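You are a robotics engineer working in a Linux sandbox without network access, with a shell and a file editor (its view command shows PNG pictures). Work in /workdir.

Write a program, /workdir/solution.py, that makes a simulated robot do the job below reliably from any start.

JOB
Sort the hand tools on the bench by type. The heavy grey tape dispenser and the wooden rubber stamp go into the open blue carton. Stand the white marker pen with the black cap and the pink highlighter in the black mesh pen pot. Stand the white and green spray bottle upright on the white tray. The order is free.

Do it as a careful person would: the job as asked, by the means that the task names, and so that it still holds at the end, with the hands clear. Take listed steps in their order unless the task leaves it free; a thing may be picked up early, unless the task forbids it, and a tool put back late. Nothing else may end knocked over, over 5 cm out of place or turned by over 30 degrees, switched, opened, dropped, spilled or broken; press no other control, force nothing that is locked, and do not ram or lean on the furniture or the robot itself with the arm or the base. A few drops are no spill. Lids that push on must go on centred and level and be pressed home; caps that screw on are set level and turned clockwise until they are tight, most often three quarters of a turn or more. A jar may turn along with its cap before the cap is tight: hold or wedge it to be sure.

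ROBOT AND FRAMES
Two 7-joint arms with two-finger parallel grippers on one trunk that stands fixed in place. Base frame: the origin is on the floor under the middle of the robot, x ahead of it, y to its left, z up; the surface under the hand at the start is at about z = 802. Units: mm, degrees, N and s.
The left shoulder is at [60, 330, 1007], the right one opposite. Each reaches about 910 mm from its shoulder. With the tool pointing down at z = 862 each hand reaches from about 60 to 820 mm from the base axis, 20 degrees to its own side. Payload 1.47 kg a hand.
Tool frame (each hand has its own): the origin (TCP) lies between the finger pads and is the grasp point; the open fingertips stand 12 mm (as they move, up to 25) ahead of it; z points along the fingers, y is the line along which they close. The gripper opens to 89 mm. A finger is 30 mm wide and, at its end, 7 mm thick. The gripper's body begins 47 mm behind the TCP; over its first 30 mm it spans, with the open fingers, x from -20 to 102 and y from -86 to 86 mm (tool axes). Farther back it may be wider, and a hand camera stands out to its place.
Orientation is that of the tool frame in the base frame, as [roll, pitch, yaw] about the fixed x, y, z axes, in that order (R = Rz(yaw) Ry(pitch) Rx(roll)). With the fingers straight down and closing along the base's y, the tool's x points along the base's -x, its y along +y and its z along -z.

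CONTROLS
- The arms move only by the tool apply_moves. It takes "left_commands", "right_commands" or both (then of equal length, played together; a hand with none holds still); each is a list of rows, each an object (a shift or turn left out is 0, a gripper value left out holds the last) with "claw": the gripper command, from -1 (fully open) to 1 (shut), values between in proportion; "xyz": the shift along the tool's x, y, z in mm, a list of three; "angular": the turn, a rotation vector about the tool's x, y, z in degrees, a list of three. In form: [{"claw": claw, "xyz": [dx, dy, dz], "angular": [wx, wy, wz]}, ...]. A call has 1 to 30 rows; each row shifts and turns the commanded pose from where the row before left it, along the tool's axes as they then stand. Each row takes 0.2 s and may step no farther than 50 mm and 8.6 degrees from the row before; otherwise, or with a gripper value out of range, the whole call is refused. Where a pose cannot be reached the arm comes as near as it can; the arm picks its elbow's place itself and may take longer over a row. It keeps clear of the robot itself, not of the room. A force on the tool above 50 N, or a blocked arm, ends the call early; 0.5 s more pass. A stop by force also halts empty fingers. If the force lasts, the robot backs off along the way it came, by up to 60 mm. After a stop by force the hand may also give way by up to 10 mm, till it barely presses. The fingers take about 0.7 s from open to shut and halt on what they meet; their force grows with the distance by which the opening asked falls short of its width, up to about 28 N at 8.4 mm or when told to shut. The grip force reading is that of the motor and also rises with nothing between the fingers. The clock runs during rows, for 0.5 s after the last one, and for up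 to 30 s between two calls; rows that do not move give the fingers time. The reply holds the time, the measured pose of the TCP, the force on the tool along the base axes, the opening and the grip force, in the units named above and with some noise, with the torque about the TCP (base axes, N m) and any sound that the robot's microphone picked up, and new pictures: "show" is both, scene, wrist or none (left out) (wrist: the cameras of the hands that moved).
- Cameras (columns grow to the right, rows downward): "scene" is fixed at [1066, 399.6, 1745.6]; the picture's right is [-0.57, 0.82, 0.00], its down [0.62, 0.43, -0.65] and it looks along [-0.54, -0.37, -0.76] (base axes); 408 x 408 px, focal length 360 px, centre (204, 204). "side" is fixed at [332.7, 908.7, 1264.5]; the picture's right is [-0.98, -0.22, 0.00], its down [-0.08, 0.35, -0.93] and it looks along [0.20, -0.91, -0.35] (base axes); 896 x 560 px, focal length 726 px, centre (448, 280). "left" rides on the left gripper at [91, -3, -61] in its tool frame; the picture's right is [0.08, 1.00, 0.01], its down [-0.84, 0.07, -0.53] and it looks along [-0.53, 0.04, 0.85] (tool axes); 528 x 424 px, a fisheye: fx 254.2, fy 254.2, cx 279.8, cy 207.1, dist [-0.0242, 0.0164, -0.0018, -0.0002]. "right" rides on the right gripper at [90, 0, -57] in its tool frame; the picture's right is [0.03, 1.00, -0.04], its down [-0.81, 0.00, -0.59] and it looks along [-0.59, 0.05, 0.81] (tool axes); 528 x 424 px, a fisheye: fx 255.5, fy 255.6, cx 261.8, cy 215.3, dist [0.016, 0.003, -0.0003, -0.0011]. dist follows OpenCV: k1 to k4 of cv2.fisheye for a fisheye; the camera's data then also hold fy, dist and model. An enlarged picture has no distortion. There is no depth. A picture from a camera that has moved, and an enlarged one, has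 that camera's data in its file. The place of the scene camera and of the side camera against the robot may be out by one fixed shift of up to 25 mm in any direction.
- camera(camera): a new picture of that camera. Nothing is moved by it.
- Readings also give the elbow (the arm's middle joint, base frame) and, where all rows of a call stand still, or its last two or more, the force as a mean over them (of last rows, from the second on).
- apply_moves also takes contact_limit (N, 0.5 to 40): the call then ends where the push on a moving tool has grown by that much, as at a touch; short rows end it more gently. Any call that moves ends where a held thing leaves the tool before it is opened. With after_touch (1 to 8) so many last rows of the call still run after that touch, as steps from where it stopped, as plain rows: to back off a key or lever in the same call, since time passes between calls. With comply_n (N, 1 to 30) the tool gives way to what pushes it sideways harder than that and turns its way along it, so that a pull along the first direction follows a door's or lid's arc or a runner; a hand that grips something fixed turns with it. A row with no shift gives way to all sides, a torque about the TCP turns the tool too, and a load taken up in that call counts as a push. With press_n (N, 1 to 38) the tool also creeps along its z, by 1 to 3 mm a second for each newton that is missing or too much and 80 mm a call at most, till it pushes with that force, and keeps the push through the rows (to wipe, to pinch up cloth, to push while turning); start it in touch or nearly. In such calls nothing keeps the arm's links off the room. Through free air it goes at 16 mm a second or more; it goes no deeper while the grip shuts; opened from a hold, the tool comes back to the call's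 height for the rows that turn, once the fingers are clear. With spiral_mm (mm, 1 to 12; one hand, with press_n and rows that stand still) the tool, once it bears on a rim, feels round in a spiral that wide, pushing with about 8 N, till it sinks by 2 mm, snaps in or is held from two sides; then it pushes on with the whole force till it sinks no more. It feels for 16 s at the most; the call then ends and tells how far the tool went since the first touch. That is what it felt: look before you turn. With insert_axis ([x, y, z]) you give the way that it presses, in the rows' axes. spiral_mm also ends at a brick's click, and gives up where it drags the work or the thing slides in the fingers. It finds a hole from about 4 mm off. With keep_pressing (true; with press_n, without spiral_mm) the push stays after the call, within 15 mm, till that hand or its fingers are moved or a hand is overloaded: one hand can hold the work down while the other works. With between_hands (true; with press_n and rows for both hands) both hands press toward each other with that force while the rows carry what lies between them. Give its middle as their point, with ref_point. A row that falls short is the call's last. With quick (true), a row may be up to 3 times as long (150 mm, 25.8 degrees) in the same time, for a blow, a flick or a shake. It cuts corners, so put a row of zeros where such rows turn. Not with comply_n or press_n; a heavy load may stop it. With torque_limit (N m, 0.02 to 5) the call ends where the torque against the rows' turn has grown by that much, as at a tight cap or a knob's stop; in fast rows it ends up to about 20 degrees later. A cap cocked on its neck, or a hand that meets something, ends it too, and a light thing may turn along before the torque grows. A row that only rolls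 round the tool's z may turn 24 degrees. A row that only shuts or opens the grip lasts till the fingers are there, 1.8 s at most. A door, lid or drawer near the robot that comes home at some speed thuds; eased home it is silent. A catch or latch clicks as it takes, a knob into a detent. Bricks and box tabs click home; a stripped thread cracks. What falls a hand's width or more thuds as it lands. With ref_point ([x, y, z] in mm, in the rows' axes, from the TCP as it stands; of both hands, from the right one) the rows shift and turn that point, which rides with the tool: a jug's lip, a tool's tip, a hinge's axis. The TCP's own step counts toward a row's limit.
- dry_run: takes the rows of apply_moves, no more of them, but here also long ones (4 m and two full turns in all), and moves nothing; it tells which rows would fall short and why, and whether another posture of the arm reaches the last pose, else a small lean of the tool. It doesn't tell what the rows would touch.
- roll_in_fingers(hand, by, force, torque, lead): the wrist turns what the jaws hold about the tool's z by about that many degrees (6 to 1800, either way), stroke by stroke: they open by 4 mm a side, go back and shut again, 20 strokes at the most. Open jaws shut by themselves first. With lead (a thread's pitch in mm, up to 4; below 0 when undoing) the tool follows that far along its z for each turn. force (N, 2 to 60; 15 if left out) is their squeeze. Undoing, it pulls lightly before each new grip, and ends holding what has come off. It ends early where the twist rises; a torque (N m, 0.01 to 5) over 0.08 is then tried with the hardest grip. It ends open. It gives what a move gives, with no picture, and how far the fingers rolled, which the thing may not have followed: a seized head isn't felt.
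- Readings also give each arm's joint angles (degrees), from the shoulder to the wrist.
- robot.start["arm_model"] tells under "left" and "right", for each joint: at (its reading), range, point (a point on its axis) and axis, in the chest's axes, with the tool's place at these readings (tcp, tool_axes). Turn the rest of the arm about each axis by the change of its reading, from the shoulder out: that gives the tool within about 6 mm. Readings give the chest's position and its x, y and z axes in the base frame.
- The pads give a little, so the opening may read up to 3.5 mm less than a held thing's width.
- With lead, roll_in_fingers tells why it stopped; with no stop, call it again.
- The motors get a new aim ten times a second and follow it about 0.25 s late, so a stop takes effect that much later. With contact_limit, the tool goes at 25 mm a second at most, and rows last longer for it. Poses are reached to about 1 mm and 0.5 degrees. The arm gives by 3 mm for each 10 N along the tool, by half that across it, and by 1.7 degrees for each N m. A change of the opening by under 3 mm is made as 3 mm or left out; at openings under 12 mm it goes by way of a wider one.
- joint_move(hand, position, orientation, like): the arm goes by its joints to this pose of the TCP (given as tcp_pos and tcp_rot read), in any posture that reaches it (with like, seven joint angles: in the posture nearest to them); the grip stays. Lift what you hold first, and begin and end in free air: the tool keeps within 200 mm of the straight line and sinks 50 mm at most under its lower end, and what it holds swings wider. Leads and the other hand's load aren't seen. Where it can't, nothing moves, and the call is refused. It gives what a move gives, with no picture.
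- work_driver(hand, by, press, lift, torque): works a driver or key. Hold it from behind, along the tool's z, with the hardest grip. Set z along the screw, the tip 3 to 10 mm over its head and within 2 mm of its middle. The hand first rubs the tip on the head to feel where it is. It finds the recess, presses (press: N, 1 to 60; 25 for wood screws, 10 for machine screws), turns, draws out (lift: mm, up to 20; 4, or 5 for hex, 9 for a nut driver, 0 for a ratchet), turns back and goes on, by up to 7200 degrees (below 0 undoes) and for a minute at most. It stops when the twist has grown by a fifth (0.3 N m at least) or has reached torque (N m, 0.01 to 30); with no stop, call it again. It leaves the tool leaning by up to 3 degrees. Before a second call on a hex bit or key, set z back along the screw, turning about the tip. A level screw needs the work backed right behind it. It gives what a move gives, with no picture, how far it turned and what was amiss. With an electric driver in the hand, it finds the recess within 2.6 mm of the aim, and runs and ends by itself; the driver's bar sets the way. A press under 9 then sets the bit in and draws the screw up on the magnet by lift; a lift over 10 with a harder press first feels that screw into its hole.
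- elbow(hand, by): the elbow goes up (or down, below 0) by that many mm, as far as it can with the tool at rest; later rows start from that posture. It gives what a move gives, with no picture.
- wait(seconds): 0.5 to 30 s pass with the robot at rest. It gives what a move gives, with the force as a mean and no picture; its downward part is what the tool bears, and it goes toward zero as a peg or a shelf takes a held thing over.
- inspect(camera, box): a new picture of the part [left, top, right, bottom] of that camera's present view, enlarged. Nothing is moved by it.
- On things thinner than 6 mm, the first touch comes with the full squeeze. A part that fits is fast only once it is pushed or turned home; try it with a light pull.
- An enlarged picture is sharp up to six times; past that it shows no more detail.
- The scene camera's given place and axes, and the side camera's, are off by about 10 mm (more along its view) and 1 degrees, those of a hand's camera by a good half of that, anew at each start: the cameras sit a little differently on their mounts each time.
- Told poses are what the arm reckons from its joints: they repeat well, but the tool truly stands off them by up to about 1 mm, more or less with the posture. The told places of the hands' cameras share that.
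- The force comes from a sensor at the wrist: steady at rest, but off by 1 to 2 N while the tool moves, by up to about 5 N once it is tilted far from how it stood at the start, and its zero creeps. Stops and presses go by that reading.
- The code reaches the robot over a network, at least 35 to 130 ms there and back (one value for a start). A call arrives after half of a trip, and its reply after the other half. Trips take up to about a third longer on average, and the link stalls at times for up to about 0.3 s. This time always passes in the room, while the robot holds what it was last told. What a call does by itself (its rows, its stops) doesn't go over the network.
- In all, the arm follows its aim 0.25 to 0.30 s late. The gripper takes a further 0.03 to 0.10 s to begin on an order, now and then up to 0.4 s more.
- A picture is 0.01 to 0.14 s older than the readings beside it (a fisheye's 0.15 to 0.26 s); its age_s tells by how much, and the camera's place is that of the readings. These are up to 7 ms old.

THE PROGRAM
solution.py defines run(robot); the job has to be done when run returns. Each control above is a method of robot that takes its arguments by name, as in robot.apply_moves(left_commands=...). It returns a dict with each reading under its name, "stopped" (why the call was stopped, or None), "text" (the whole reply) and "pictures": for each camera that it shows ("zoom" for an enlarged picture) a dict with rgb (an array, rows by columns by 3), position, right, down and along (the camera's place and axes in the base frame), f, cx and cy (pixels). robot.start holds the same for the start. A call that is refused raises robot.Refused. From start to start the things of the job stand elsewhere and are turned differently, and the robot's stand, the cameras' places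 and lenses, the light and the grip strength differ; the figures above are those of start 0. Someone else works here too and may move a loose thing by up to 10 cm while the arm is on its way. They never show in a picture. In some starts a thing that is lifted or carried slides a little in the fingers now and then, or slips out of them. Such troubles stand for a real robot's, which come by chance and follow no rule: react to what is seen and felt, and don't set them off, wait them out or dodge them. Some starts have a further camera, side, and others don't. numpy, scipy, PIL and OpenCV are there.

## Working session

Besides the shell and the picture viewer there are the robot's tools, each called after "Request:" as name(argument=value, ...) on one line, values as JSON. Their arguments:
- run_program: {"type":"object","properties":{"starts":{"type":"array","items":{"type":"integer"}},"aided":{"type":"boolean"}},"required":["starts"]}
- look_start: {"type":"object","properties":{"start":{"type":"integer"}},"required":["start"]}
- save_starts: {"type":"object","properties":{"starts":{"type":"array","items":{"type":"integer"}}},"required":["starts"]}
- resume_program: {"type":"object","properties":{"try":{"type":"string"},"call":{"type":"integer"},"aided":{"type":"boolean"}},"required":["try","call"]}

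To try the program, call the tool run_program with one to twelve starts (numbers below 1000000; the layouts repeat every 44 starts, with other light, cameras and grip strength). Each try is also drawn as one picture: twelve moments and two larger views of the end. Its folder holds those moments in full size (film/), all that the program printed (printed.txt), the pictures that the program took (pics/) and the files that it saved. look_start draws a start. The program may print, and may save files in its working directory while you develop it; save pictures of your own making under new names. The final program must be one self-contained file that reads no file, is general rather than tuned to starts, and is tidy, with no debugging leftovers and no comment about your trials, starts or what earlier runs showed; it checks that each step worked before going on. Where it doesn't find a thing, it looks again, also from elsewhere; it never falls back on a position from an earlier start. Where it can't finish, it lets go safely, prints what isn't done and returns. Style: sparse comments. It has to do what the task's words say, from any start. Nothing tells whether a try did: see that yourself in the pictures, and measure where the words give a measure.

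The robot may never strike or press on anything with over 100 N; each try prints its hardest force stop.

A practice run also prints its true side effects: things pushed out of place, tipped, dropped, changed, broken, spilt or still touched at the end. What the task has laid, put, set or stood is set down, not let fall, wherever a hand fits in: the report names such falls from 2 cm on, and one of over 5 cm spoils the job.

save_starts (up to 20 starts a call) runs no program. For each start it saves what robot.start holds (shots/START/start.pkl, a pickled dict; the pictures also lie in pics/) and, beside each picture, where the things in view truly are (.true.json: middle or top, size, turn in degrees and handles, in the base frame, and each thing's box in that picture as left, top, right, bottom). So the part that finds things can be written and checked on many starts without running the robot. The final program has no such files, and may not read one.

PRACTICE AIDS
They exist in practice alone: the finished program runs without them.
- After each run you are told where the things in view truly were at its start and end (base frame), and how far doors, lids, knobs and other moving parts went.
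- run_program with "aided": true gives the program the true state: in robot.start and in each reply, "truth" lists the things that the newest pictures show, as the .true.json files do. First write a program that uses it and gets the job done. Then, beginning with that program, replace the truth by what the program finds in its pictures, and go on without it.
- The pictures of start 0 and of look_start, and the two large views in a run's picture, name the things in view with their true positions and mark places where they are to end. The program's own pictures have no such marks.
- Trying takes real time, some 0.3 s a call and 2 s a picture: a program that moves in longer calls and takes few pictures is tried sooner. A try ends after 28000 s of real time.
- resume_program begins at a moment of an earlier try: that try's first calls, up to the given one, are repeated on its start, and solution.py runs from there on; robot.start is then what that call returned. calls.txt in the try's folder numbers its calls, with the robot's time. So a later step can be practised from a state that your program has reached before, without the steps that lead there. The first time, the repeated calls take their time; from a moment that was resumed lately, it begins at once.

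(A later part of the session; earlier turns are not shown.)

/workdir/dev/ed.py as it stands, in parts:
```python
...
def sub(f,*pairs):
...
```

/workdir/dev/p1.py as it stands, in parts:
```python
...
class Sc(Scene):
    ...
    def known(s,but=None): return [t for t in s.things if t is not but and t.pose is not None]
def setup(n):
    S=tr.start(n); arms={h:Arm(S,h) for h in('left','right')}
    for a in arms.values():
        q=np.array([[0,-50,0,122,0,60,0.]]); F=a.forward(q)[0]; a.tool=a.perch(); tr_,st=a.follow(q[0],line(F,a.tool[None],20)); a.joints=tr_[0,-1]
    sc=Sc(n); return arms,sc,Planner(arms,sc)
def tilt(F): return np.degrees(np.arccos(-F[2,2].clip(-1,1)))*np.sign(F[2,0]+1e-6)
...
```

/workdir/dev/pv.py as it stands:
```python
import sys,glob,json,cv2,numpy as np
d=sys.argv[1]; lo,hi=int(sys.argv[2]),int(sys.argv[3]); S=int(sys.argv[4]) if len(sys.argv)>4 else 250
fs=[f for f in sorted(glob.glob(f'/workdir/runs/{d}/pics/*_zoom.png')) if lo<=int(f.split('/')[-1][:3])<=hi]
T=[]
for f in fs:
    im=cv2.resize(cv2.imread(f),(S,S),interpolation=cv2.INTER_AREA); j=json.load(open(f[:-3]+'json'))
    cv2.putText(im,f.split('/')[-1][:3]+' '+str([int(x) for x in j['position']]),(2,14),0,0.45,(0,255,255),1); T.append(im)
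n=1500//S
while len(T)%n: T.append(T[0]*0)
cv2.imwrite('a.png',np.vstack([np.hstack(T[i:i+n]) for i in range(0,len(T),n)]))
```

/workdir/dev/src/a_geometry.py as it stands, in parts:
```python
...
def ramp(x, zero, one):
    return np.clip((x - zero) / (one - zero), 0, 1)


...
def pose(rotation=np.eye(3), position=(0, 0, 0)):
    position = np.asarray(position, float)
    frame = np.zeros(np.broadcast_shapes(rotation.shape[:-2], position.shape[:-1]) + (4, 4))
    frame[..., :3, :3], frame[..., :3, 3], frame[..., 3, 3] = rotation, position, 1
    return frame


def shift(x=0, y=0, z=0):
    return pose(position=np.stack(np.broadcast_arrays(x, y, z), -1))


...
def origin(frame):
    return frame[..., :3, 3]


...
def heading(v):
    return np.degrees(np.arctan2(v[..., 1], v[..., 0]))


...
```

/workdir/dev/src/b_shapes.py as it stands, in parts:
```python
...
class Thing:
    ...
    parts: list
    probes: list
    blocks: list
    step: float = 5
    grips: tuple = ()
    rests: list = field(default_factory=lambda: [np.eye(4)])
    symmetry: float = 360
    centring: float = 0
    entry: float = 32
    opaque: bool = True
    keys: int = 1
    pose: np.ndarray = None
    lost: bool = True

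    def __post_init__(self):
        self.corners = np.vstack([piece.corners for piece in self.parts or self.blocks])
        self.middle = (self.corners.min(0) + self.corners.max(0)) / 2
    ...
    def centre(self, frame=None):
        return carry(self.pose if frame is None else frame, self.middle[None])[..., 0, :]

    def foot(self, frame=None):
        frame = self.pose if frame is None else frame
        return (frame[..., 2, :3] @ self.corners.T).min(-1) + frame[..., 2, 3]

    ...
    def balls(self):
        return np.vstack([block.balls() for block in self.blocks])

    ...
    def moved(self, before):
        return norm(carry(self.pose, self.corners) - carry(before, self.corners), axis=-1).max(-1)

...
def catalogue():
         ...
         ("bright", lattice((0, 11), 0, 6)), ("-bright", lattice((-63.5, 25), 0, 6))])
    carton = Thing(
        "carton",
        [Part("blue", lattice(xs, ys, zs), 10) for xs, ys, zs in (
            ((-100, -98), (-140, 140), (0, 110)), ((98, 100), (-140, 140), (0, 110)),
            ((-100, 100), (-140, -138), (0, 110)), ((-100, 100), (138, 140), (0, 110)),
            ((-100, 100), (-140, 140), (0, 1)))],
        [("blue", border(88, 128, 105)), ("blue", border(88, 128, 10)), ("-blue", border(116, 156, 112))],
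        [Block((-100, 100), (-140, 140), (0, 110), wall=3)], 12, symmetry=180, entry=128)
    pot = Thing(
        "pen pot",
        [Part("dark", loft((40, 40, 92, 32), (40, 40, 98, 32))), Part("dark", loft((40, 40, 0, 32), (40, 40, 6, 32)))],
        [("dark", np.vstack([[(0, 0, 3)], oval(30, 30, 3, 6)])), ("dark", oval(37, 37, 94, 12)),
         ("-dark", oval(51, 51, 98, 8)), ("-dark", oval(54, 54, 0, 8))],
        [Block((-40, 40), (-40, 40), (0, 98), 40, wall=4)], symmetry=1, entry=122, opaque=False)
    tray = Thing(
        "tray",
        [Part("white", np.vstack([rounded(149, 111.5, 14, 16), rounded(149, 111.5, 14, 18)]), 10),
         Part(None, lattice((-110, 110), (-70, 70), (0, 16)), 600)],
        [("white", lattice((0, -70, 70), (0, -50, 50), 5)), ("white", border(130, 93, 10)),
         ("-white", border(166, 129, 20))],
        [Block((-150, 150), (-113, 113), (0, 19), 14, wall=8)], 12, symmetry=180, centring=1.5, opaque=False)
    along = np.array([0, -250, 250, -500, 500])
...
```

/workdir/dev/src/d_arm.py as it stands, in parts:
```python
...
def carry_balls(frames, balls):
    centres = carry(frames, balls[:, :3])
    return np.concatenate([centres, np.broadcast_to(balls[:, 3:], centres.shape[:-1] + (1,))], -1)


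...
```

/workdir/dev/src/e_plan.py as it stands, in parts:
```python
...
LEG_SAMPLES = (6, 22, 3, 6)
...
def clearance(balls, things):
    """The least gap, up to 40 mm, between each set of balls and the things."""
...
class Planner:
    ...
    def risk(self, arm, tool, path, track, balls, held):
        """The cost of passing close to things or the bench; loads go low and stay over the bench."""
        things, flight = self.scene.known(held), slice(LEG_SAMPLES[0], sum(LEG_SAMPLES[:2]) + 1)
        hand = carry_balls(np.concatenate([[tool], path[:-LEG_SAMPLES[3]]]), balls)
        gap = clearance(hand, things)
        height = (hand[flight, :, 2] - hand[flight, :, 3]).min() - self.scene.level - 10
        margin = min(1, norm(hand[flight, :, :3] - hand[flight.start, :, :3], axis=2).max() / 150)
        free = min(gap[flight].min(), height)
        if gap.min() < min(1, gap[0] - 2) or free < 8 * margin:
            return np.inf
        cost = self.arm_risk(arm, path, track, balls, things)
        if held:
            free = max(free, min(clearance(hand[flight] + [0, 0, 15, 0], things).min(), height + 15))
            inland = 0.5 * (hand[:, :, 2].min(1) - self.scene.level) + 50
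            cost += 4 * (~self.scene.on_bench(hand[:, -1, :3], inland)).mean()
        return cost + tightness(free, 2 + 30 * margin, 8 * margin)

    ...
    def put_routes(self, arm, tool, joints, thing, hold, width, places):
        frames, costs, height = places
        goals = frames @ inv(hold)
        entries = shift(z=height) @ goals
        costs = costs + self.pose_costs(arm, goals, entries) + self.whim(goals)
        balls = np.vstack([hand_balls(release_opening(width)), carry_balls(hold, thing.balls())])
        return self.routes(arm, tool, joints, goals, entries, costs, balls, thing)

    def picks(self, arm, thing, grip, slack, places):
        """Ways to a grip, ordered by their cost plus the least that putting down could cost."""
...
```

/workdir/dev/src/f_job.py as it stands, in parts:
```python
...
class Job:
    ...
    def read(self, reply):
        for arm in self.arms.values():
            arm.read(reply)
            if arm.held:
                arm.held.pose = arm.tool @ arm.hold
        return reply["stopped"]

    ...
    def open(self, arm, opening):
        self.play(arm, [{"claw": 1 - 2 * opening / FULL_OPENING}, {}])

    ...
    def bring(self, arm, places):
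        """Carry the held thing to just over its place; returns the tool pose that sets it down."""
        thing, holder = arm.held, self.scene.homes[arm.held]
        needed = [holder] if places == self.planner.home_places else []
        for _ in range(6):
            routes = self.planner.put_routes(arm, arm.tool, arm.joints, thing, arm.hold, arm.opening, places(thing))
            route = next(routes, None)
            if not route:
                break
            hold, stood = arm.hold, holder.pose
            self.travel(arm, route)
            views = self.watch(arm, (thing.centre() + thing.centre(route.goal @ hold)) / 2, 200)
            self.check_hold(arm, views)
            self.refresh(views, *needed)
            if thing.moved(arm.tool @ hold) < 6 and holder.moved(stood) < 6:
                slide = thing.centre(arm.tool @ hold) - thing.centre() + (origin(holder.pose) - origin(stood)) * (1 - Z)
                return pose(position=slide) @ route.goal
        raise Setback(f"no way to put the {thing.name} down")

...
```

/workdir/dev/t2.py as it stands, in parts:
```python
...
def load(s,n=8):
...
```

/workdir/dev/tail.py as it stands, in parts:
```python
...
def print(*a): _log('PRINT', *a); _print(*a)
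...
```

View /workdir/dev/a.png

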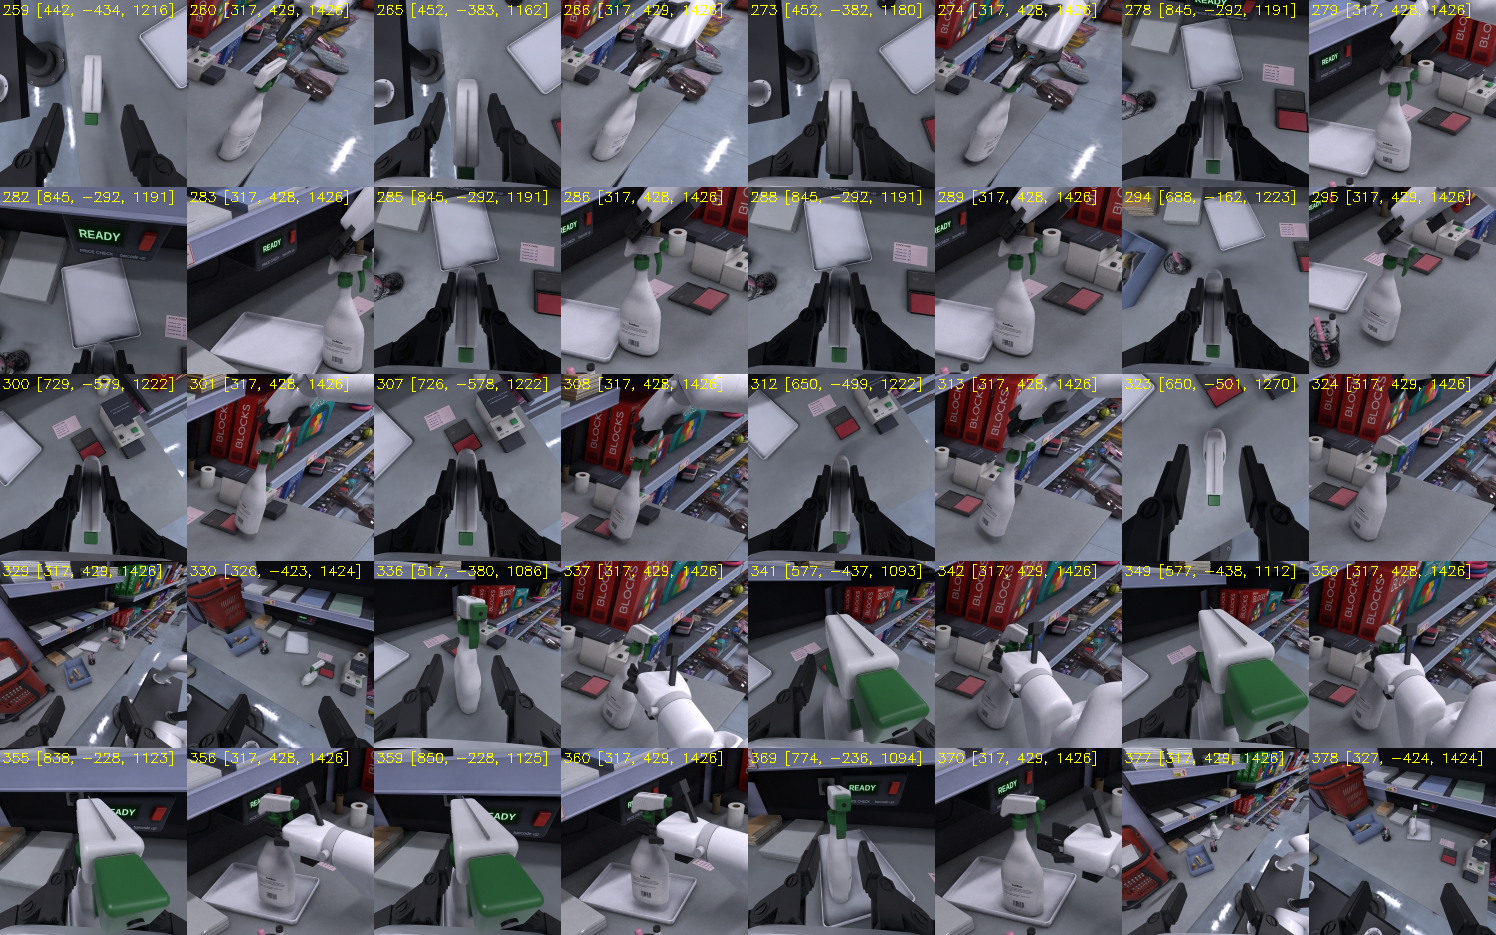

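```bash
cd /workdir/dev && cat > m1.py <<'E'
import sys,json,cv2,numpy as np
d=sys.argv[1]
for n in sys.argv[2:]:
    f=f'/workdir/runs/{d}/pics/{n}_zoom.png'; im=cv2.imread(f).astype(float); j=json.load(open(f[:-3]+'json'))
    m=((im[...,1]>im[...,2]*1.25)&(im[...,1]>im[...,0]*1.25)&(im[...,1]>50)).astype(np.uint8)
    k,l,s,c=cv2.connectedComponentsWithStats(m); i=1+s[1:,4].argmax()
    ray=np.array(j['right'])*(c[i,0]-j['cx'])/j['f']+np.array(j['down'])*(c[i,1]-j['cy'])/j['f']+j['along']
    depth=16*j['f']/s[i,2]
    print(n,im.shape,j['f'],s[i],'depth',round(depth,1),'offset',(ray*depth).round(1),'z',(j['position'][2]+ray[2]*depth).round(1))
E
python m1.py 014_start124 273 278 285 288 294 300; python pv.py 014_start124 273 279 375
```

```text
Traceback (most recent call last):
  File "/workdir/dev/m1.py", line 6, in <module>
    k,l,s,c=cv2.connectedComponentsWithStats(m); i=1+s[1:,4].argmax()
                                                     ~~~~~~~~~~~~~~^^
ValueError: attempt to get argmax of an empty sequence
```

View /workdir/dev/a.png

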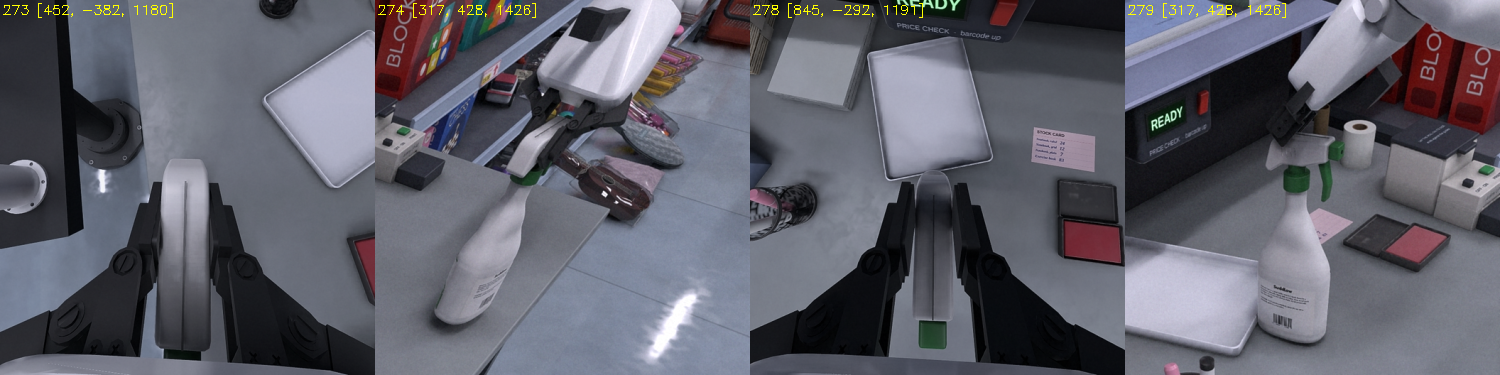

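```bash
cd /workdir/runs && grep -h "^  hold" 01[0-2]_*/log.txt 015*/log.txt | awk '{for(i=1;i<=NF;i++) if($i=="moved") print $(i+1)}' | sort -n | awk '{a[NR]=$1} END{print NR; for(i=int(NR*0.85);i<=NR;i++) printf "%s ",a[i]}'; echo; for d in 00[6-9]_* 01[0-2]_*; do awk -v d=$d '/^PICK/{} /GRASPED/{w=$3} /^  hold/{for(i=1;i<=NF;i++) if($i=="moved" && $(i+1)>7 && w>3) print d, w, $0}' $d/log.txt 2>/dev/null; done | cut -c1-170
```

```text
365
5.16 5.25 5.30 5.31 5.47 5.49 5.49 5.58 5.67 5.69 5.96 6.04 6.05 6.41 6.49 6.52 6.56 6.61 6.64 6.66 6.76 6.80 6.85 6.88 7.15 7.21 7.38 7.64 7.86 7.90 8.03 8.13 8.38 8.45 8.67 8.76 8.77 9.19 9.56 9.72 9.74 10.02 10.54 10.68 10.84 10.92 11.76 11.81 12.00 12.72 13.38 14.63 14.86 16.68 28.33 48.46 
010_start14 6.10   hold [0.54, 0.67] moved 11.81 rot [0.5 7.3 0.1] err [1.7 1.  2.7] yaw 0 ttilt 1
010_start25 8.00   hold [0.33, 0.34] moved 7.21 rot [0.4 1.1 1. ] err [-2.1  2.4 -3.8] yaw -2 ttilt 0
011_start2 8.00   hold [0.6] moved 7.15 rot [-0.1  2.   0.5] err [1.  3.4 0.4] yaw 0 ttilt 0
011_start2 8.00   hold [0.59] moved 9.74 rot [-0.2 -2.5  0.6] err [0.4 0.4 0.6] yaw -0 ttilt 2
011_start25 7.90   hold [0.62] moved 8.03 rot [-0.5  2.2 -0. ] err [ 3.2  3.5 -3.7] yaw -3 ttilt 1
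011_start26 8.10   hold [0.5, 0.47] moved 7.86 rot [-0.4 -1.9  0.3] err [-0.4 -0.7 -1. ] yaw -1 ttilt 2
012_start37 6.20   hold [0.76] moved 8.45 rot [-0.5  4.7 -0.3] err [0.1 0.5 0.6] yaw 0 ttilt 0
012_start6 3.80   hold [0.3, 0.78] moved 28.33 rot [-1.   1.4  0. ] err [ 2.2 -1.  -0.1] yaw 0 ttilt 0
012_start6 3.80   hold [0.63] moved 7.64 rot [-0.4 -3.6 -0.2] err [-0.6  0.7 -0.1] yaw 1 ttilt 2
012_start9 8.20   hold [0.73] moved 8.13 rot [ 1.1  1.7 -1.2] err [ 2.4  1.5 -2.4] yaw -1 ttilt 0
```

```bash
cd /workdir/dev && ls ../runs/014_start122/pics | grep png | tr '\n' ' ' | sed 's/_zoom.png//g'; python pv.py 014_start122 90 400 136
```

```text
000_left.png 000_right.png 000_scene.png 000_side.png 007 008 014 018 023 029 032 036 041 042 045 046 054 055 060 061 071 072 077 078 090 091 097 098 106 107 110 111 121 122 126 127 138 139 146 147 154 155 160 161 168 169 175 176 186 187 194 195 201 202 206 207 215 216 220 221 230 231 238 239 244 245 250 251 258 259 262 263 272 273 278 280 284 285 289 290 298 299 303 304 308 309 312 313 318 319 323 324 328 329 331 332 336 337 347 348 352 353 
```

View /workdir/dev/a.png

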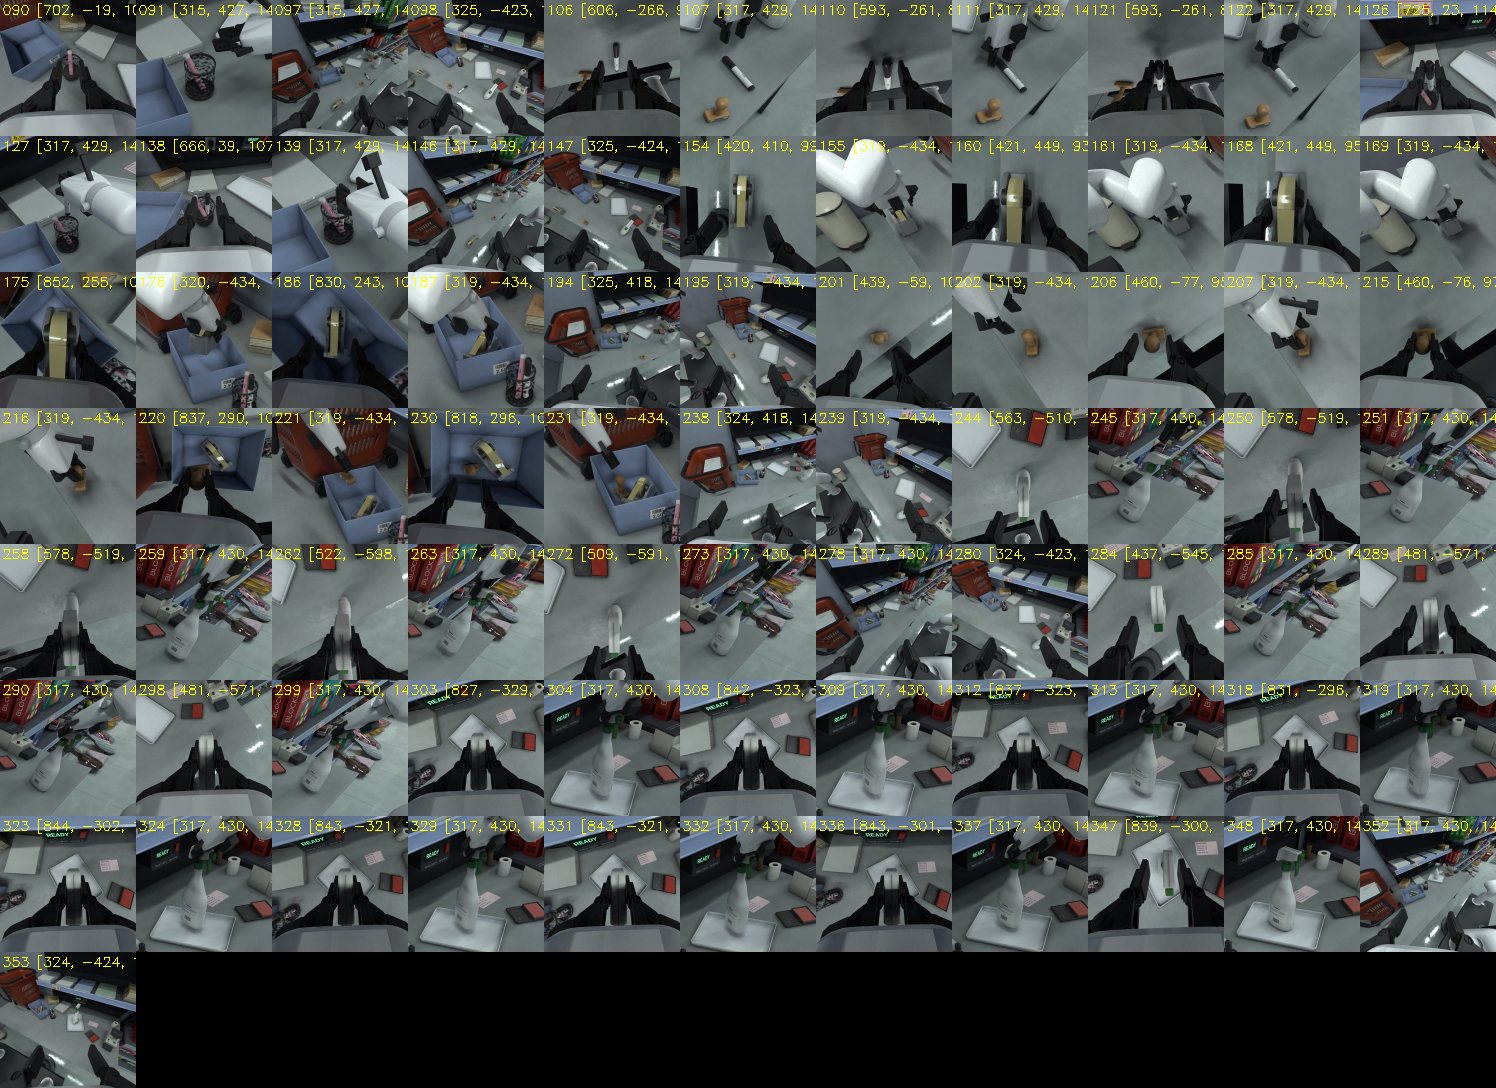

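```bash
cd /workdir/runs && ls | cut -c1-3 | uniq -c | tr '\n' ' '; echo; for d in 0*; do if ! grep -q DROP $d/log.txt 2>/dev/null; then grep -H -i "slipped" $d/printed.txt; fi; done | sed 's/printed.txt//' ; cat /workdir/dev/p1.py
```

```text
      1 004       1 005       6 006       1 007       1 008       1 009       6 010       6 011      12 012       8 013      12 014       2 015 
010_start14/:Setback: the spray bottle slipped out of the fingers
011_start14/:Setback: the highlighter slipped out of the fingers
011_start14/:Setback: the highlighter slipped out of the fingers
011_start23/:Setback: the highlighter slipped out of the fingers
012_start12/:Setback: the rubber stamp slipped out of the fingers
012_start12/:Setback: the marker pen slipped out of the fingers
012_start4/:Setback: the highlighter slipped out of the fingers
012_start6/:Setback: the highlighter slipped out of the fingers
012_start6/:Setback: the marker pen slipped out of the fingers
012_start9/:Setback: the highlighter slipped out of the fingers
014_start110/:Setback: the rubber stamp slipped out of the fingers
import pickle,time,sys,tr
for f in 'a_geometry b_shapes c_vision c_zscene d_arm e_plan f_job'.split(): exec(compile(open(f'src/{f}.py').read(),f'src/{f}.py','exec'))
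np.set_printoptions(precision=0,suppress=True,linewidth=200)
NM={'carton':'display carton','tray':'weighing tray'}
class Sc(Scene):
    def __init__(s,n):
        super().__init__(); s.carton,s.shelf,s.tray,s.pot,s.bottle,s.dispenser,s.stamp,s.hl,s.marker=s.things
        T=tr.truth(n); s.level=T['pen pot']['foot_top_z'][0]
        for t in s.things:
            u=T.get(NM.get(t.name,t.name))
            if u: t.pose=t.resting(pose(position=u.get('centre',u.get('top')))@turn(Z,u['yaw']),s.level)
    def known(s,but=None): return [t for t in s.things if t is not but and t.pose is not None]
def setup(n):
    S=tr.start(n); arms={h:Arm(S,h) for h in('left','right')}
    for a in arms.values():
        q=np.array([[0,-50,0,122,0,60,0.]]); F=a.forward(q)[0]; a.tool=a.perch(); tr_,st=a.follow(q[0],line(F,a.tool[None],20)); a.joints=tr_[0,-1]
    sc=Sc(n); return arms,sc,Planner(arms,sc)
def tilt(F): return np.degrees(np.arccos(-F[2,2].clip(-1,1)))*np.sign(F[2,0]+1e-6)
if __name__=='__main__':
  for n in map(int,sys.argv[2:]):
    arms,sc,P=setup(n); out=f'{n:2d} '; J=Job.__new__(Job); J.arms,J.scene,J.planner,J.tries=arms,sc,P,dict.fromkeys(sc.things,0)
    import os
    if os.environ.get("REV"): sc.better_after={sc.hl:sc.marker,sc.dispenser:sc.stamp}
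    waiting=list(sc.homes); t0=time.time(); b0=sc.bottle.pose
    while waiting:
        try: k=J.choose(waiting)
        except (Setback,ValueError): out+=f'NONE {[t.name for t in waiting]}'; break
        t=k.thing; h=sc.homes[t]; waiting.remove(t)
        hold=inv(k.route.goal)@t.pose; r=next(P.put_routes(k.arm,k.hoist[-1]@k.route.goal,k.route.joints,t,hold,k.grip.width,P.home_places(t))); t.pose=r.goal@hold
        out+=f'| {t.name.split()[-1][:3]} {k.arm.name[0]}{[g is k.grip for g in t.grips].index(True)} {k.cost:.1f} '+(f'H{t.foot(r.legs[1]@hold).max()-sc.level:.0f} ' if t is sc.bottle else '')
        if h is sc.pot: t.pose=t.resting(h.pose@turn(Z,n*47)@turn(Y,62),sc.level+3)
    out+=f'{time.time()-t0:.0f}s  fallen:'
    rng=np.random.default_rng(n); b=sc.bottle
    for _ in range(int(sys.argv[1])):
        for _ in range(200):
            u=rng.random(); b.pose=b.resting(pose(position=origin(b0)*u+origin(sc.tray.pose)*(1-u))@turn(Z,rng.random()*360)@b.rests[rng.integers(1,5)],sc.level)
            if clearance(carry_balls(b.pose,b.balls()),[sc.tray])<0: b.pose=shift(z=19)@b.pose
            if clearance(carry_balls(b.pose,b.balls()),sc.known(b))>-1 and b.centre()[0]>400: break
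        k=P.best_pick(arms.values(),b,P.home_places); out+=f' {k.cost:.1f}' if k else f' NONE{carry(b.pose,205*Z[None])[0,:2]}{heading(b.pose[:3,2]):.0f}'
    print(out,flush=True)
```

```bash
cd /workdir/dev && cat ed.py && cp -r src src_v2 && python - <<'E'
from ed import sub
sub('e_plan', """            free = max(free, min(clearance(hand[flight] + [0, 0, 15, 0], things).min(), height + 15))
""", """            free = min(gap[flight].min(), height + 15)
""")
sub('b_shapes', "entry: float = 32", "entry: float = 45", "entry=128", "entry=138", "entry=122", "entry=124")
sub('f_job', """        for _ in range(6):
            routes""", """        for tolerance in range(6, 17, 2):
            routes""", "if thing.moved(arm.tool @ hold) < 6 and holder.moved(stood) < 6:", "if max(thing.moved(arm.tool @ hold), holder.moved(stood)) < tolerance:")
s=open('p1.py').read()
s=s.replace("""(f'H{t.foot(r.legs[1]@hold).max()-sc.level:.0f} ' if t is sc.bottle else '')""","""f'H{t.foot(r.legs[1]@hold).max()-sc.level:.0f} g{clearance(carry_balls(r.legs[1]@hold,t.balls()),sc.known(t)).min():.0f} '""")
open('p1.py','w').write(s)
E
(python p1.py 0 $(seq 0 2 43) > /tmp/a0 &  python p1.py 0 $(seq 1 2 43) > /tmp/a1; wait); sort -n /tmp/a0 /tmp/a1
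```

```text
import glob
def sub(f,*pairs):
    p=glob.glob(f'/workdir/dev/src/{f}*')[0] if '.' not in f else f; s=open(p).read()
    for a,b in zip(pairs[::2],pairs[1::2]):
        if isinstance(a,tuple):
            i=s.index(a[0]); j=s.index(a[1],i+1) if a[1] else len(s); s=s[:i]+b+s[j:]
        else:
            assert s.count(a)==1,(s.count(a),a); s=s.replace(a,b)
    open(p,'w').write(s)
 0 | hig r0 0.6 H168 g39 | bot r0 0.9 H49 g28 | pen r1 2.8 H198 g40 | dis l0 3.7 H142 g23 | sta l0 0.9 H182 g29 20s  fallen:
 1 | hig l0 0.5 H168 g40 | dis l0 1.6 H175 g40 | sta l0 1.0 H182 g37 | pen r0 2.6 H168 g40 | bot r0 0.5 H49 g27 15s  fallen:
 2 | hig r0 1.1 H198 g40 | dis l0 1.7 H302 g33 | sta l0 1.4 H142 g25 | pen l1 2.3 H168 g40 | bot r0 1.0 H49 g27 20s  fallen:
 3 | hig r0 0.8 H168 g32 | pen l0 2.3 H168 g40 | dis l0 3.0 H142 g25 | bot r0 1.2 H49 g27 | sta l0 3.6 H182 g30 15s  fallen:
 4 | hig r1 1.3 H168 g37 | dis l0 1.4 H212 g26 | sta l0 1.2 H142 g22 | pen l0 2.4 H168 g39 | bot r0 1.0 H49 g27 17s  fallen:
 5 | hig l1 1.4 H168 g40 | dis l0 1.5 H175 g40 | sta l0 1.2 H142 g24 | pen l1 2.6 H218 g40 | bot r0 1.3 H49 g27 18s  fallen:
 6 | hig l1 0.6 H168 g27 | dis l0 1.5 H212 g40 | sta l0 1.6 H175 g40 | pen r1 2.7 H168 g40 | bot r0 0.5 H89 g34 18s  fallen:
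 7 | dis l0 1.6 H212 g34 | sta l0 1.3 H175 g40 | bot l0 0.6 H49 g27 | pen l1 0.8 H168 g39 NONE ['highlighter']12s  fallen:
 8 | hig l1 1.4 H198 g38 | dis l0 1.8 H175 g40 | sta l0 1.2 H175 g40 | pen l1 2.5 H168 g28 | bot r0 0.8 H89 g29 19s  fallen:
 9 | dis l0 1.5 H175 g40 | sta l0 1.1 H232 g32 | hig l0 2.2 H128 g20 | pen l0 3.1 H168 g40 | bot r0 1.4 H49 g29 13s  fallen:
10 | dis l0 1.8 H142 g24 | sta l0 2.1 H212 g31 | bot r0 1.2 H49 g28 | hig l0 1.0 H218 g37 | pen r0 2.3 H168 g40 21s  fallen:
11 | hig r1 1.2 H168 g31 | dis l0 1.4 H212 g34 | sta l0 1.2 H182 g36 | pen l1 2.7 H218 g40 | bot r0 0.5 H89 g40 15s  fallen:
12 | hig r1 1.2 H218 g40 | dis l0 1.6 H175 g40 | sta l0 1.0 H182 g24 | pen r1 2.5 H168 g40 | bot r0 0.9 H49 g28 14s  fallen:
13 | hig l0 1.0 H168 g40 | dis l0 2.1 H175 g40 | sta l0 1.2 H212 g40 | bot r0 1.1 H49 g27 | pen r0 2.4 H168 g40 19s  fallen:
14 | hig r1 0.6 H168 g40 | pen r0 2.4 H168 g40 | bot r0 1.2 H49 g28 | dis l1 6.8 H142 g21 | sta l0 1.8 H142 g25 12s  fallen:
15 | dis l0 1.1 H302 g33 | sta l0 1.1 H182 g36 | hig r0 0.6 H168 g37 | pen l1 2.9 H218 g37 | bot r0 0.8 H89 g30 11s  fallen:
16 | hig l0 2.8 H128 g22 | pen l0 2.7 H168 g23 | bot l0 0.7 H49 g28 | dis l1 4.6 H175 g40 | sta l0 0.6 H232 g39 18s  fallen:
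17 | hig r1 0.9 H218 g33 | dis l0 2.0 H175 g40 | sta l0 1.4 H142 g24 | bot r0 0.9 H49 g28 | pen r1 2.9 H198 g40 28s  fallen:
18 | hig r0 0.6 H168 g39 | dis l0 1.7 H302 g32 | sta l0 1.0 H175 g40 | pen r0 2.2 H168 g40 | bot r0 0.6 H89 g30 15s  fallen:
19 | hig l0 1.4 H198 g40 | dis l0 1.8 H175 g40 | sta l0 1.4 H142 g24 | bot r0 1.4 H49 g28 | pen r1 3.3 H168 g38 24s  fallen:
20 | hig r1 1.1 H168 g37 | dis l0 1.8 H212 g28 | sta l0 1.5 H175 g40 | pen r1 2.4 H168 g32 | bot r0 0.9 H89 g34 21s  fallen:
21 | hig r1 1.0 H198 g40 | dis l0 1.2 H212 g36 | sta l0 0.9 H232 g35 | pen r1 2.4 H168 g40 | bot r0 1.2 H49 g29 15s  fallen:
22 | dis l0 1.7 H175 g40 | sta l0 0.8 H212 g40 | hig l0 1.9 H198 g40 | pen r0 2.5 H168 g40 | bot r0 0.4 H89 g29 16s  fallen:
23 | hig r0 0.9 H168 g25 | pen r0 2.8 H198 g31 | bot r0 0.5 H89 g28 | dis l1 5.4 H175 g40 | sta l0 0.8 H212 g26 20s  fallen:
24 | hig r0 1.2 H168 g36 | dis l0 1.2 H212 g29 | sta l0 1.0 H175 g40 | pen l1 2.6 H168 g37 | bot r0 1.1 H49 g28 17s  fallen:
25 | hig r0 1.8 H168 g40 | pen l1 2.5 H168 g40 | bot r1 3.6 H49 g25 | dis l1 5.9 H175 g40 | sta l0 1.0 H232 g26 15s  fallen:
26 | hig r0 1.1 H198 g28 | bot r0 0.8 H49 g28 | pen r0 3.2 H168 g27 | dis l1 5.3 H175 g40 | sta l0 0.9 H212 g40 21s  fallen:
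27 | hig r0 1.4 H128 g27 | dis l0 2.4 H175 g40 | sta l0 0.5 H182 g37 | pen r0 2.6 H168 g35 | bot r0 0.9 H49 g28 15s  fallen:
28 | hig l0 1.5 H198 g40 | dis l0 1.7 H212 g24 | sta l0 1.3 H142 g23 | bot r0 0.4 H89 g40 | pen l1 2.5 H168 g40 26s  fallen:
29 | hig r0 0.5 H168 g32 | dis l0 1.7 H175 g40 | sta l0 1.3 H175 g40 | pen r1 2.6 H168 g40 | bot r0 0.5 H89 g30 19s  fallen:
30 | hig l0 0.9 H168 g40 | dis l0 1.4 H212 g40 | sta l0 0.5 H182 g33 | pen r1 2.2 H168 g40 | bot r0 1.4 H49 g25 15s  fallen:
31 | dis l0 1.2 H232 g31 | sta l0 1.2 H212 g32 | hig r0 1.9 H168 g22 | pen r0 3.0 H168 g28 | bot r0 1.0 H49 g27 16s  fallen:
32 | hig l1 1.2 H168 g30 | dis l0 1.4 H212 g31 | sta l0 1.3 H142 g27 | pen l1 2.4 H168 g40 | bot r0 1.1 H89 g37 16s  fallen:
33 | hig l0 0.9 H168 g40 | dis l0 1.7 H232 g28 | sta l0 1.4 H142 g26 | bot l0 3.1 H49 g29 | pen l1 2.4 H168 g40 20s  fallen:
34 | hig r0 0.4 H168 g40 | dis l0 1.9 H142 g26 | sta l0 1.2 H142 g26 | pen l1 2.4 H168 g28 | bot r0 0.5 H89 g36 15s  fallen:
35 | hig l0 0.6 H168 g40 | dis l0 1.6 H175 g40 | sta l0 0.8 H182 g24 | bot r0 0.8 H49 g27 | pen r0 3.3 H168 g37 20s  fallen:
36 | hig r1 1.1 H168 g26 | dis l0 1.4 H175 g40 | sta l0 1.7 H142 g23 | pen r0 2.6 H168 g34 | bot r0 1.2 H49 g28 22s  fallen:
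37 | hig r1 1.4 H198 g40 | pen r0 2.3 H168 g40 | bot r0 0.8 H49 g28 | dis l0 4.8 H142 g26 | sta l0 2.3 H175 g40 17s  fallen:
38 | hig l0 0.9 H168 g32 | dis l0 1.9 H175 g40 | sta l0 1.8 H175 g40 | pen r0 2.4 H168 g40 | bot r0 1.1 H49 g27 23s  fallen:
39 | hig r0 0.7 H168 g30 | dis l0 2.1 H175 g40 | sta l0 0.9 H232 g32 | bot r0 1.0 H49 g28 | pen r0 3.2 H168 g32 17s  fallen:
40 | dis l0 1.0 H212 g29 | hig r0 1.1 H168 g31 | sta l0 1.8 H175 g40 | pen r0 2.7 H168 g28 | bot r0 0.5 H49 g27 15s  fallen:
41 | dis l0 1.1 H212 g30 | sta l0 1.0 H175 g40 | bot r0 0.6 H89 g30 | hig r1 1.5 H198 g40 | pen r1 2.5 H168 g40 15s  fallen:
42 | hig r0 1.0 H168 g38 | dis l0 1.5 H175 g40 | sta l0 0.9 H142 g26 | pen r1 2.2 H168 g40 | bot r0 1.1 H49 g29 13s  fallen:
43 | hig l1 0.8 H168 g39 | dis l0 1.4 H212 g36 | sta l0 1.0 H142 g27 | pen r1 2.4 H168 g40 | bot r0 0.6 H89 g35 15s  fallen:
```

```bash
cd /workdir/dev && python - <<'E'
from ed import sub
sub('e_plan', ("# Rows of the lift above", "\n\n@dataclass"), """# Rows of the lift above a route's lower end, the bend to the side, the added height at its end,
# and the share of the way by which that height is reached.
DETOURS = np.array([(lift, 0, 0, 1) for lift in (0, 20, 50, 100, 150, 220, 320)]
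                   + [(5, bend, 0, 0.7) for bend in (-240, -160, -80, 80, 160, 240)]
                   + [(0, 0, 0, climb) for climb in (0.75, 0.55, 0.35)]
                   + [(0, 0, 40, 0.7), (20, 0, 120, 0.8), (20, -120, 50, 0.7), (20, 120, 50, 0.7)])
""",
"def sweep(a, b, long_way, bend, count):", "def sweep(a, b, long_way, bend, climb, count):",
'"""Like line, but bent aside, and turning', '"""Like line, but bent aside, climbing early, and turning',
"""    return pose(turned[..., :3, :3], origin(frames) + aside), abs(spin)""",
"""    early = (ramp(share, 0, climb[:, None]) - share)[..., None] * (origin(b - a) * Z)[:, None]
    return pose(turned[..., :3, :3], origin(frames) + aside + early), abs(spin)""",
"lift, bend, crest = DETOURS", "lift, bend, crest, climb = DETOURS",
"long_way, bend, LEG_SAMPLES[1])", "long_way, bend, climb, LEG_SAMPLES[1])",
"(care * (lift + crest / 2) + spin", "(care * (lift + 1.5 * crest + 30 * (1 - climb)) + spin")
E
(python p1.py 0 $(seq 0 2 43) > /tmp/a0 &  python p1.py 0 $(seq 1 2 43) > /tmp/a1; wait); sort -n /tmp/a0 /tmp/a1 | sed 's/fallen://'
```

```text
 0 | hig r0 0.5 H133 g33 | dis l0 2.8 H142 g32 | sta l0 0.5 H142 g30 | pen r1 3.1 H128 g23 | bot r0 0.8 H49 g30 16s  
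 1 | hig l0 0.4 H132 g33 | dis l0 1.6 H175 g40 | sta l0 0.9 H142 g32 | pen r0 2.6 H128 g26 | bot r0 0.5 H49 g27 17s  
 2 | dis l0 1.2 H142 g32 | sta l0 0.4 H142 g32 | hig r0 0.5 H132 g33 | pen l1 2.6 H168 g40 | bot r0 1.0 H49 g27 12s  
 3 | hig r0 0.8 H132 g33 | dis l0 2.4 H142 g32 | pen l0 2.5 H128 g25 | sta l0 3.1 H142 g29 | bot r0 1.2 H49 g29 19s  
 4 | dis l0 0.7 H142 g32 | sta l0 0.5 H142 g32 | hig r1 1.2 H132 g33 | pen l0 2.4 H140 g25 | bot r0 1.0 H49 g29 12s  
 5 | hig l1 1.2 H135 g32 | dis l0 1.5 H175 g40 | sta l0 0.4 H142 g32 | pen l1 2.7 H168 g40 | bot r0 1.3 H49 g27 18s  
 6 | dis l0 1.0 H142 g28 | hig r1 0.6 H132 g32 | sta l0 1.3 H175 g40 | pen r1 2.7 H128 g26 | bot r0 0.5 H49 g30 19s  
 7 | dis l0 1.4 H142 g24 | sta l0 1.3 H175 g40 | bot l0 0.6 H49 g27 | pen l1 0.8 H128 g28 NONE ['highlighter']15s  
 8 | hig l1 1.4 H167 g32 | dis l0 1.8 H175 g40 | sta l0 0.5 H142 g32 | pen l1 2.7 H168 g40 | bot r0 0.8 H49 g30 20s  
 9 | dis l0 1.5 H175 g40 | sta l0 0.6 H142 g29 | hig l0 1.9 H135 g32 | bot r0 1.2 H49 g30 | pen l0 3.7 H168 g40 18s  
10 | dis l0 1.0 H142 g32 | sta l0 1.5 H142 g22 | bot r0 1.2 H49 g30 | hig l0 0.9 H146 g37 | pen r0 2.4 H128 g25 19s  
11 | dis l0 0.7 H142 g32 | sta l0 0.5 H142 g31 | hig r1 1.1 H132 g33 | pen l1 2.9 H168 g40 | bot r0 0.4 H49 g30 11s  
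12 | hig r1 1.0 H166 g33 | dis l0 1.6 H175 g40 | sta l0 0.4 H142 g32 | pen r1 2.8 H168 g40 | bot r0 0.9 H49 g30 16s  
13 | hig l0 1.1 H132 g33 | dis l0 2.1 H175 g40 | sta l0 0.8 H142 g32 | bot r0 1.1 H49 g27 | pen r0 2.5 H128 g25 16s  
14 | hig r1 0.5 H133 g33 | pen r0 2.7 H168 g40 | bot r0 1.1 H49 g30 | dis l1 6.8 H142 g30 | sta l0 1.0 H142 g32 14s  
15 | dis l0 0.6 H142 g32 | sta l0 0.9 H142 g32 | hig r0 0.5 H132 g33 | pen l1 2.8 H128 g26 | bot r0 0.8 H49 g30 10s  
16 | hig l0 2.8 H128 g22 | pen l0 2.5 H162 g23 | bot l0 0.5 H49 g30 | dis l1 4.6 H175 g40 | sta l0 0.4 H142 g32 18s  
17 | hig l0 0.6 H146 g33 | dis l0 2.0 H175 g40 | sta l0 1.3 H142 g32 | bot r0 0.8 H49 g30 | pen l0 3.4 H128 g27 30s  
18 | dis l0 1.1 H142 g32 | sta l0 0.3 H142 g32 | hig r0 0.5 H132 g33 | pen r0 2.4 H128 g24 | bot r0 0.5 H49 g30 10s  
19 | dis l0 1.1 H142 g31 | sta l0 0.4 H142 g32 | hig l0 1.1 H134 g32 | bot r0 1.3 H49 g28 | pen l1 3.6 H168 g37 16s  
20 | hig r1 1.2 H132 g33 | dis l0 2.0 H142 g32 | sta l0 1.3 H142 g32 | pen l1 2.5 H128 g25 | bot r0 0.8 H49 g30 26s  
21 | dis l0 0.7 H142 g32 | sta l0 0.4 H142 g32 | hig r1 0.7 H167 g32 | pen r1 2.5 H168 g40 | bot r0 1.0 H49 g27 12s  
22 | hig l0 1.3 H166 g28 | dis l0 1.7 H175 g40 | sta l0 0.5 H142 g27 | pen r0 2.5 H128 g26 | bot r0 0.4 H49 g30 17s  
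23 | hig l0 0.8 H168 g27 | pen r0 3.1 H163 g20 | bot r0 0.5 H49 g29 | dis l1 5.4 H175 g40 | sta l0 0.3 H142 g32 20s  
24 | dis l0 1.0 H142 g26 | sta l0 0.6 H142 g28 | hig r0 1.1 H132 g33 | pen l1 2.7 H128 g26 | bot r0 1.0 H49 g30 13s  
25 | hig r0 1.6 H134 g32 | pen l1 2.7 H128 g24 | bot r1 3.5 H49 g30 | dis l1 5.9 H175 g40 | sta l0 0.4 H142 g32 15s  
26 | hig r0 0.7 H167 g32 | bot r0 0.7 H49 g30 | pen r0 3.5 H168 g27 | dis l1 5.2 H142 g32 | sta l0 0.2 H142 g32 19s  
27 | hig r0 1.4 H128 g27 | dis l0 2.4 H175 g40 | sta l0 0.4 H142 g32 | pen r0 2.7 H128 g25 | bot r0 0.9 H49 g30 16s  
28 | dis l0 1.1 H142 g32 | sta l0 1.0 H142 g32 | hig l0 0.9 H133 g33 | bot r0 0.3 H49 g30 | pen l1 2.7 H168 g40 16s  
29 | dis l0 1.0 H142 g32 | sta l0 0.4 H142 g29 | hig r0 0.5 H132 g33 | pen r1 2.7 H128 g27 | bot r0 0.5 H49 g30 10s  
30 | hig l0 0.7 H147 g33 | dis l0 1.3 H142 g32 | sta l0 0.2 H142 g32 | pen r1 2.4 H128 g23 | bot r0 1.3 H49 g30 17s  
31 | dis l0 1.1 H142 g32 | sta l0 0.6 H142 g32 | hig r0 1.9 H132 g23 | bot r0 1.0 H49 g27 | pen r0 3.1 H168 g40 13s  
32 | dis l0 1.0 H142 g32 | sta l0 0.7 H142 g32 | hig l1 1.1 H167 g29 | pen l1 2.6 H128 g24 | bot r0 1.0 H49 g30 10s  
33 | dis l0 1.0 H142 g32 | hig l0 0.8 H133 g33 | sta l0 1.4 H142 g32 | bot l0 2.9 H49 g28 | pen l1 2.5 H128 g25 16s  
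34 | hig r0 0.3 H132 g33 | dis l0 1.3 H142 g32 | sta l0 0.6 H142 g32 | pen l1 2.6 H168 g40 | bot r0 0.5 H49 g30 11s  
35 | hig l0 0.5 H133 g32 | dis l0 1.6 H175 g40 | sta l0 0.5 H142 g32 | bot r0 0.8 H49 g27 | pen r0 3.5 H128 g24 22s  
36 | hig r1 1.0 H146 g27 | dis l0 1.4 H175 g40 | sta l0 0.9 H142 g32 | pen r0 2.6 H128 g26 | bot r0 1.1 H49 g30 17s  
37 | hig l0 1.4 H168 g26 | pen r0 2.6 H168 g40 | bot r0 0.6 H49 g30 | dis l0 4.1 H142 g17 | sta l0 2.0 H142 g32 16s  
38 | hig l0 0.8 H133 g32 | dis l0 1.6 H142 g28 | sta l0 1.5 H175 g40 | pen l0 2.5 H128 g26 | bot r0 1.1 H49 g27 23s  
39 | hig r0 0.6 H132 g33 | dis l0 2.1 H175 g40 | sta l0 0.5 H142 g32 | bot r0 1.0 H49 g30 | pen r0 3.4 H128 g23 17s  
40 | dis l0 0.6 H142 g32 | sta l0 0.4 H142 g30 | hig r0 1.1 H132 g33 | pen r0 2.9 H168 g37 | bot r0 0.5 H49 g27 11s  
41 | dis l0 0.7 H142 g32 | sta l0 1.0 H175 g40 | bot r0 0.5 H49 g30 | hig r0 0.9 H166 g37 | pen r1 2.7 H128 g24 15s  
42 | hig r0 0.9 H133 g33 | dis l0 1.3 H142 g23 | sta l0 0.7 H142 g32 | pen r1 2.5 H168 g40 | bot r0 1.0 H49 g30 16s  
43 | hig l1 0.6 H147 g33 | dis l0 1.3 H142 g32 | sta l0 1.0 H142 g27 | pen r1 2.5 H128 g25 | bot r0 0.6 H49 g30 14s  
```

```bash
cd /workdir/dev && python - <<'E'
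from ed import sub
sub('e_plan', "(0, 20, 50, 100, 150, 220, 320)", "(0, 20, 60, 120, 160, 220, 320)")
E
cat > /tmp/t.py <<'E'
from p1 import *
arms,sc,P=setup(7)
for t in sc.things:
    if t.pose is not None: print(t.name,t.centre(),heading(t.pose[:3,0]))
t=sc.hl
for places in (P.home_places,):
  T=places(t)
  for slack in (28,12):
    for a in arms.values():
        for g in t.grips:
            L=list(P.picks(a,t,g,slack,T)); print(slack,a.name,g.point,[(round(o[0],1),round(tilt(o[5].goal))) for o in L])
            for o in L:
                r=o[5]; put=next(P.put_routes(a,shift(z=25)@r.goal,r.joints,t,inv(r.goal)@t.pose,g.width,T),None); print('   put',put and put.cost)
E
PYTHONPATH=. python /tmp/t.py; ls ../runs | grep start7$; grep -h PICK ../runs/01*_start7/log.txt
```

```text
010_start7
PICK spray bottle left 0.40 grip (0, 0, 253) tilt 40.00 open 54 cpu 0.78
PICK tape dispenser left 1.03 grip (0, 0, 28) tilt 30.00 open 86 cpu 0.51
PICK rubber stamp left 0.58 grip (0, 0, 60) tilt 10.00 open 59 cpu 1.09
PICK highlighter None cpu 0.37
PICK highlighter left 5.33 grip (44, 0, 0) tilt 0.00 open 44.40 cpu 0.26
PICK highlighter left 3.25 grip (44, 0, 0) tilt -20.00 open 44.40 cpu 1.49
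PICK highlighter left 3.29 grip (44, 0, 0) tilt -20.00 open 44.40 cpu 1.54
PICK highlighter left 3.14 grip (44, 0, 0) tilt -20.00 open 44.40 cpu 1.50
PICK highlighter left 3.01 grip (44, 0, 0) tilt -20.00 open 44.40 cpu 1.57
PICK highlighter left 3.04 grip (44, 0, 0) tilt -20.00 open 44.40 cpu 1.57
PICK highlighter left 3.27 grip (44, 0, 0) tilt -20.00 open 44.40 cpu 1.84
PICK highlighter left 3.77 grip (44, 0, 0) tilt -20.00 open 44.40 cpu 1.55
PICK highlighter left 3.82 grip (44, 0, 0) tilt -20.00 open 44.40 cpu 1.63
PICK highlighter left 3.24 grip (44, 0, 0) tilt -20.00 open 44.40 cpu 1.53
PICK highlighter left 3.59 grip (44, 0, 0) tilt -20.00 open 44.40 cpu 1.53
PICK highlighter left 3.89 grip (44, 0, 0) tilt 30.00 open 44.40 cpu 1.76
PICK marker pen left 3.61 grip (50.5, 0, 0) tilt -10.00 open 45.40 cpu 1.91Traceback (most recent call last):
  File "/tmp/t.py", line 1, in <module>
    from p1 import *
  File "/workdir/dev/p1.py", line 2, in <module>
    for f in 'a_geometry b_shapes c_vision c_zscene d_arm e_plan f_job'.split(): exec(compile(open(f'src/{f}.py').read(),f'src/{f}.py','exec'))
                                                                                 ~~~~^^^^^^^^^^^^^^^^^^^^^^^^^^^^^^^^^^^^^^^^^^^^^^^^^^^^^^^^^^
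  File "src/a_geometry.py", line 11, in <module>
    import cv2
ModuleNotFoundError: No module named 'cv2'
```

```bash
cd /workdir/dev && cp /tmp/t.py t.py && python t.py
```

```text
carton [657. 332. 854.] 101.0
tray [ 663. -127.  808.] 178.0
pen pot [785. 176. 848.] 79.0
spray bottle [ 427. -159.  934.] 113.0
tape dispenser [463. 533. 835.] 82.0
rubber stamp [516. 156. 838.] -2.0
highlighter [641. 172. 807.] -8.0
marker pen [449.  59. 808.] -118.00000000000001
28 left (-53, 0, 0) []
28 left (53, 0, 0) [(np.float64(5.3), 0)]
   put 4.204379254738816
28 right (-53, 0, 0) []
28 right (53, 0, 0) []
12 left (-53, 0, 0) []
12 left (53, 0, 0) [(np.float64(1.8), 10), (np.float64(4.3), 0)]
   put 1.6132176521617088
   put 4.204379254738816
12 right (-53, 0, 0) []
12 right (53, 0, 0) []
```

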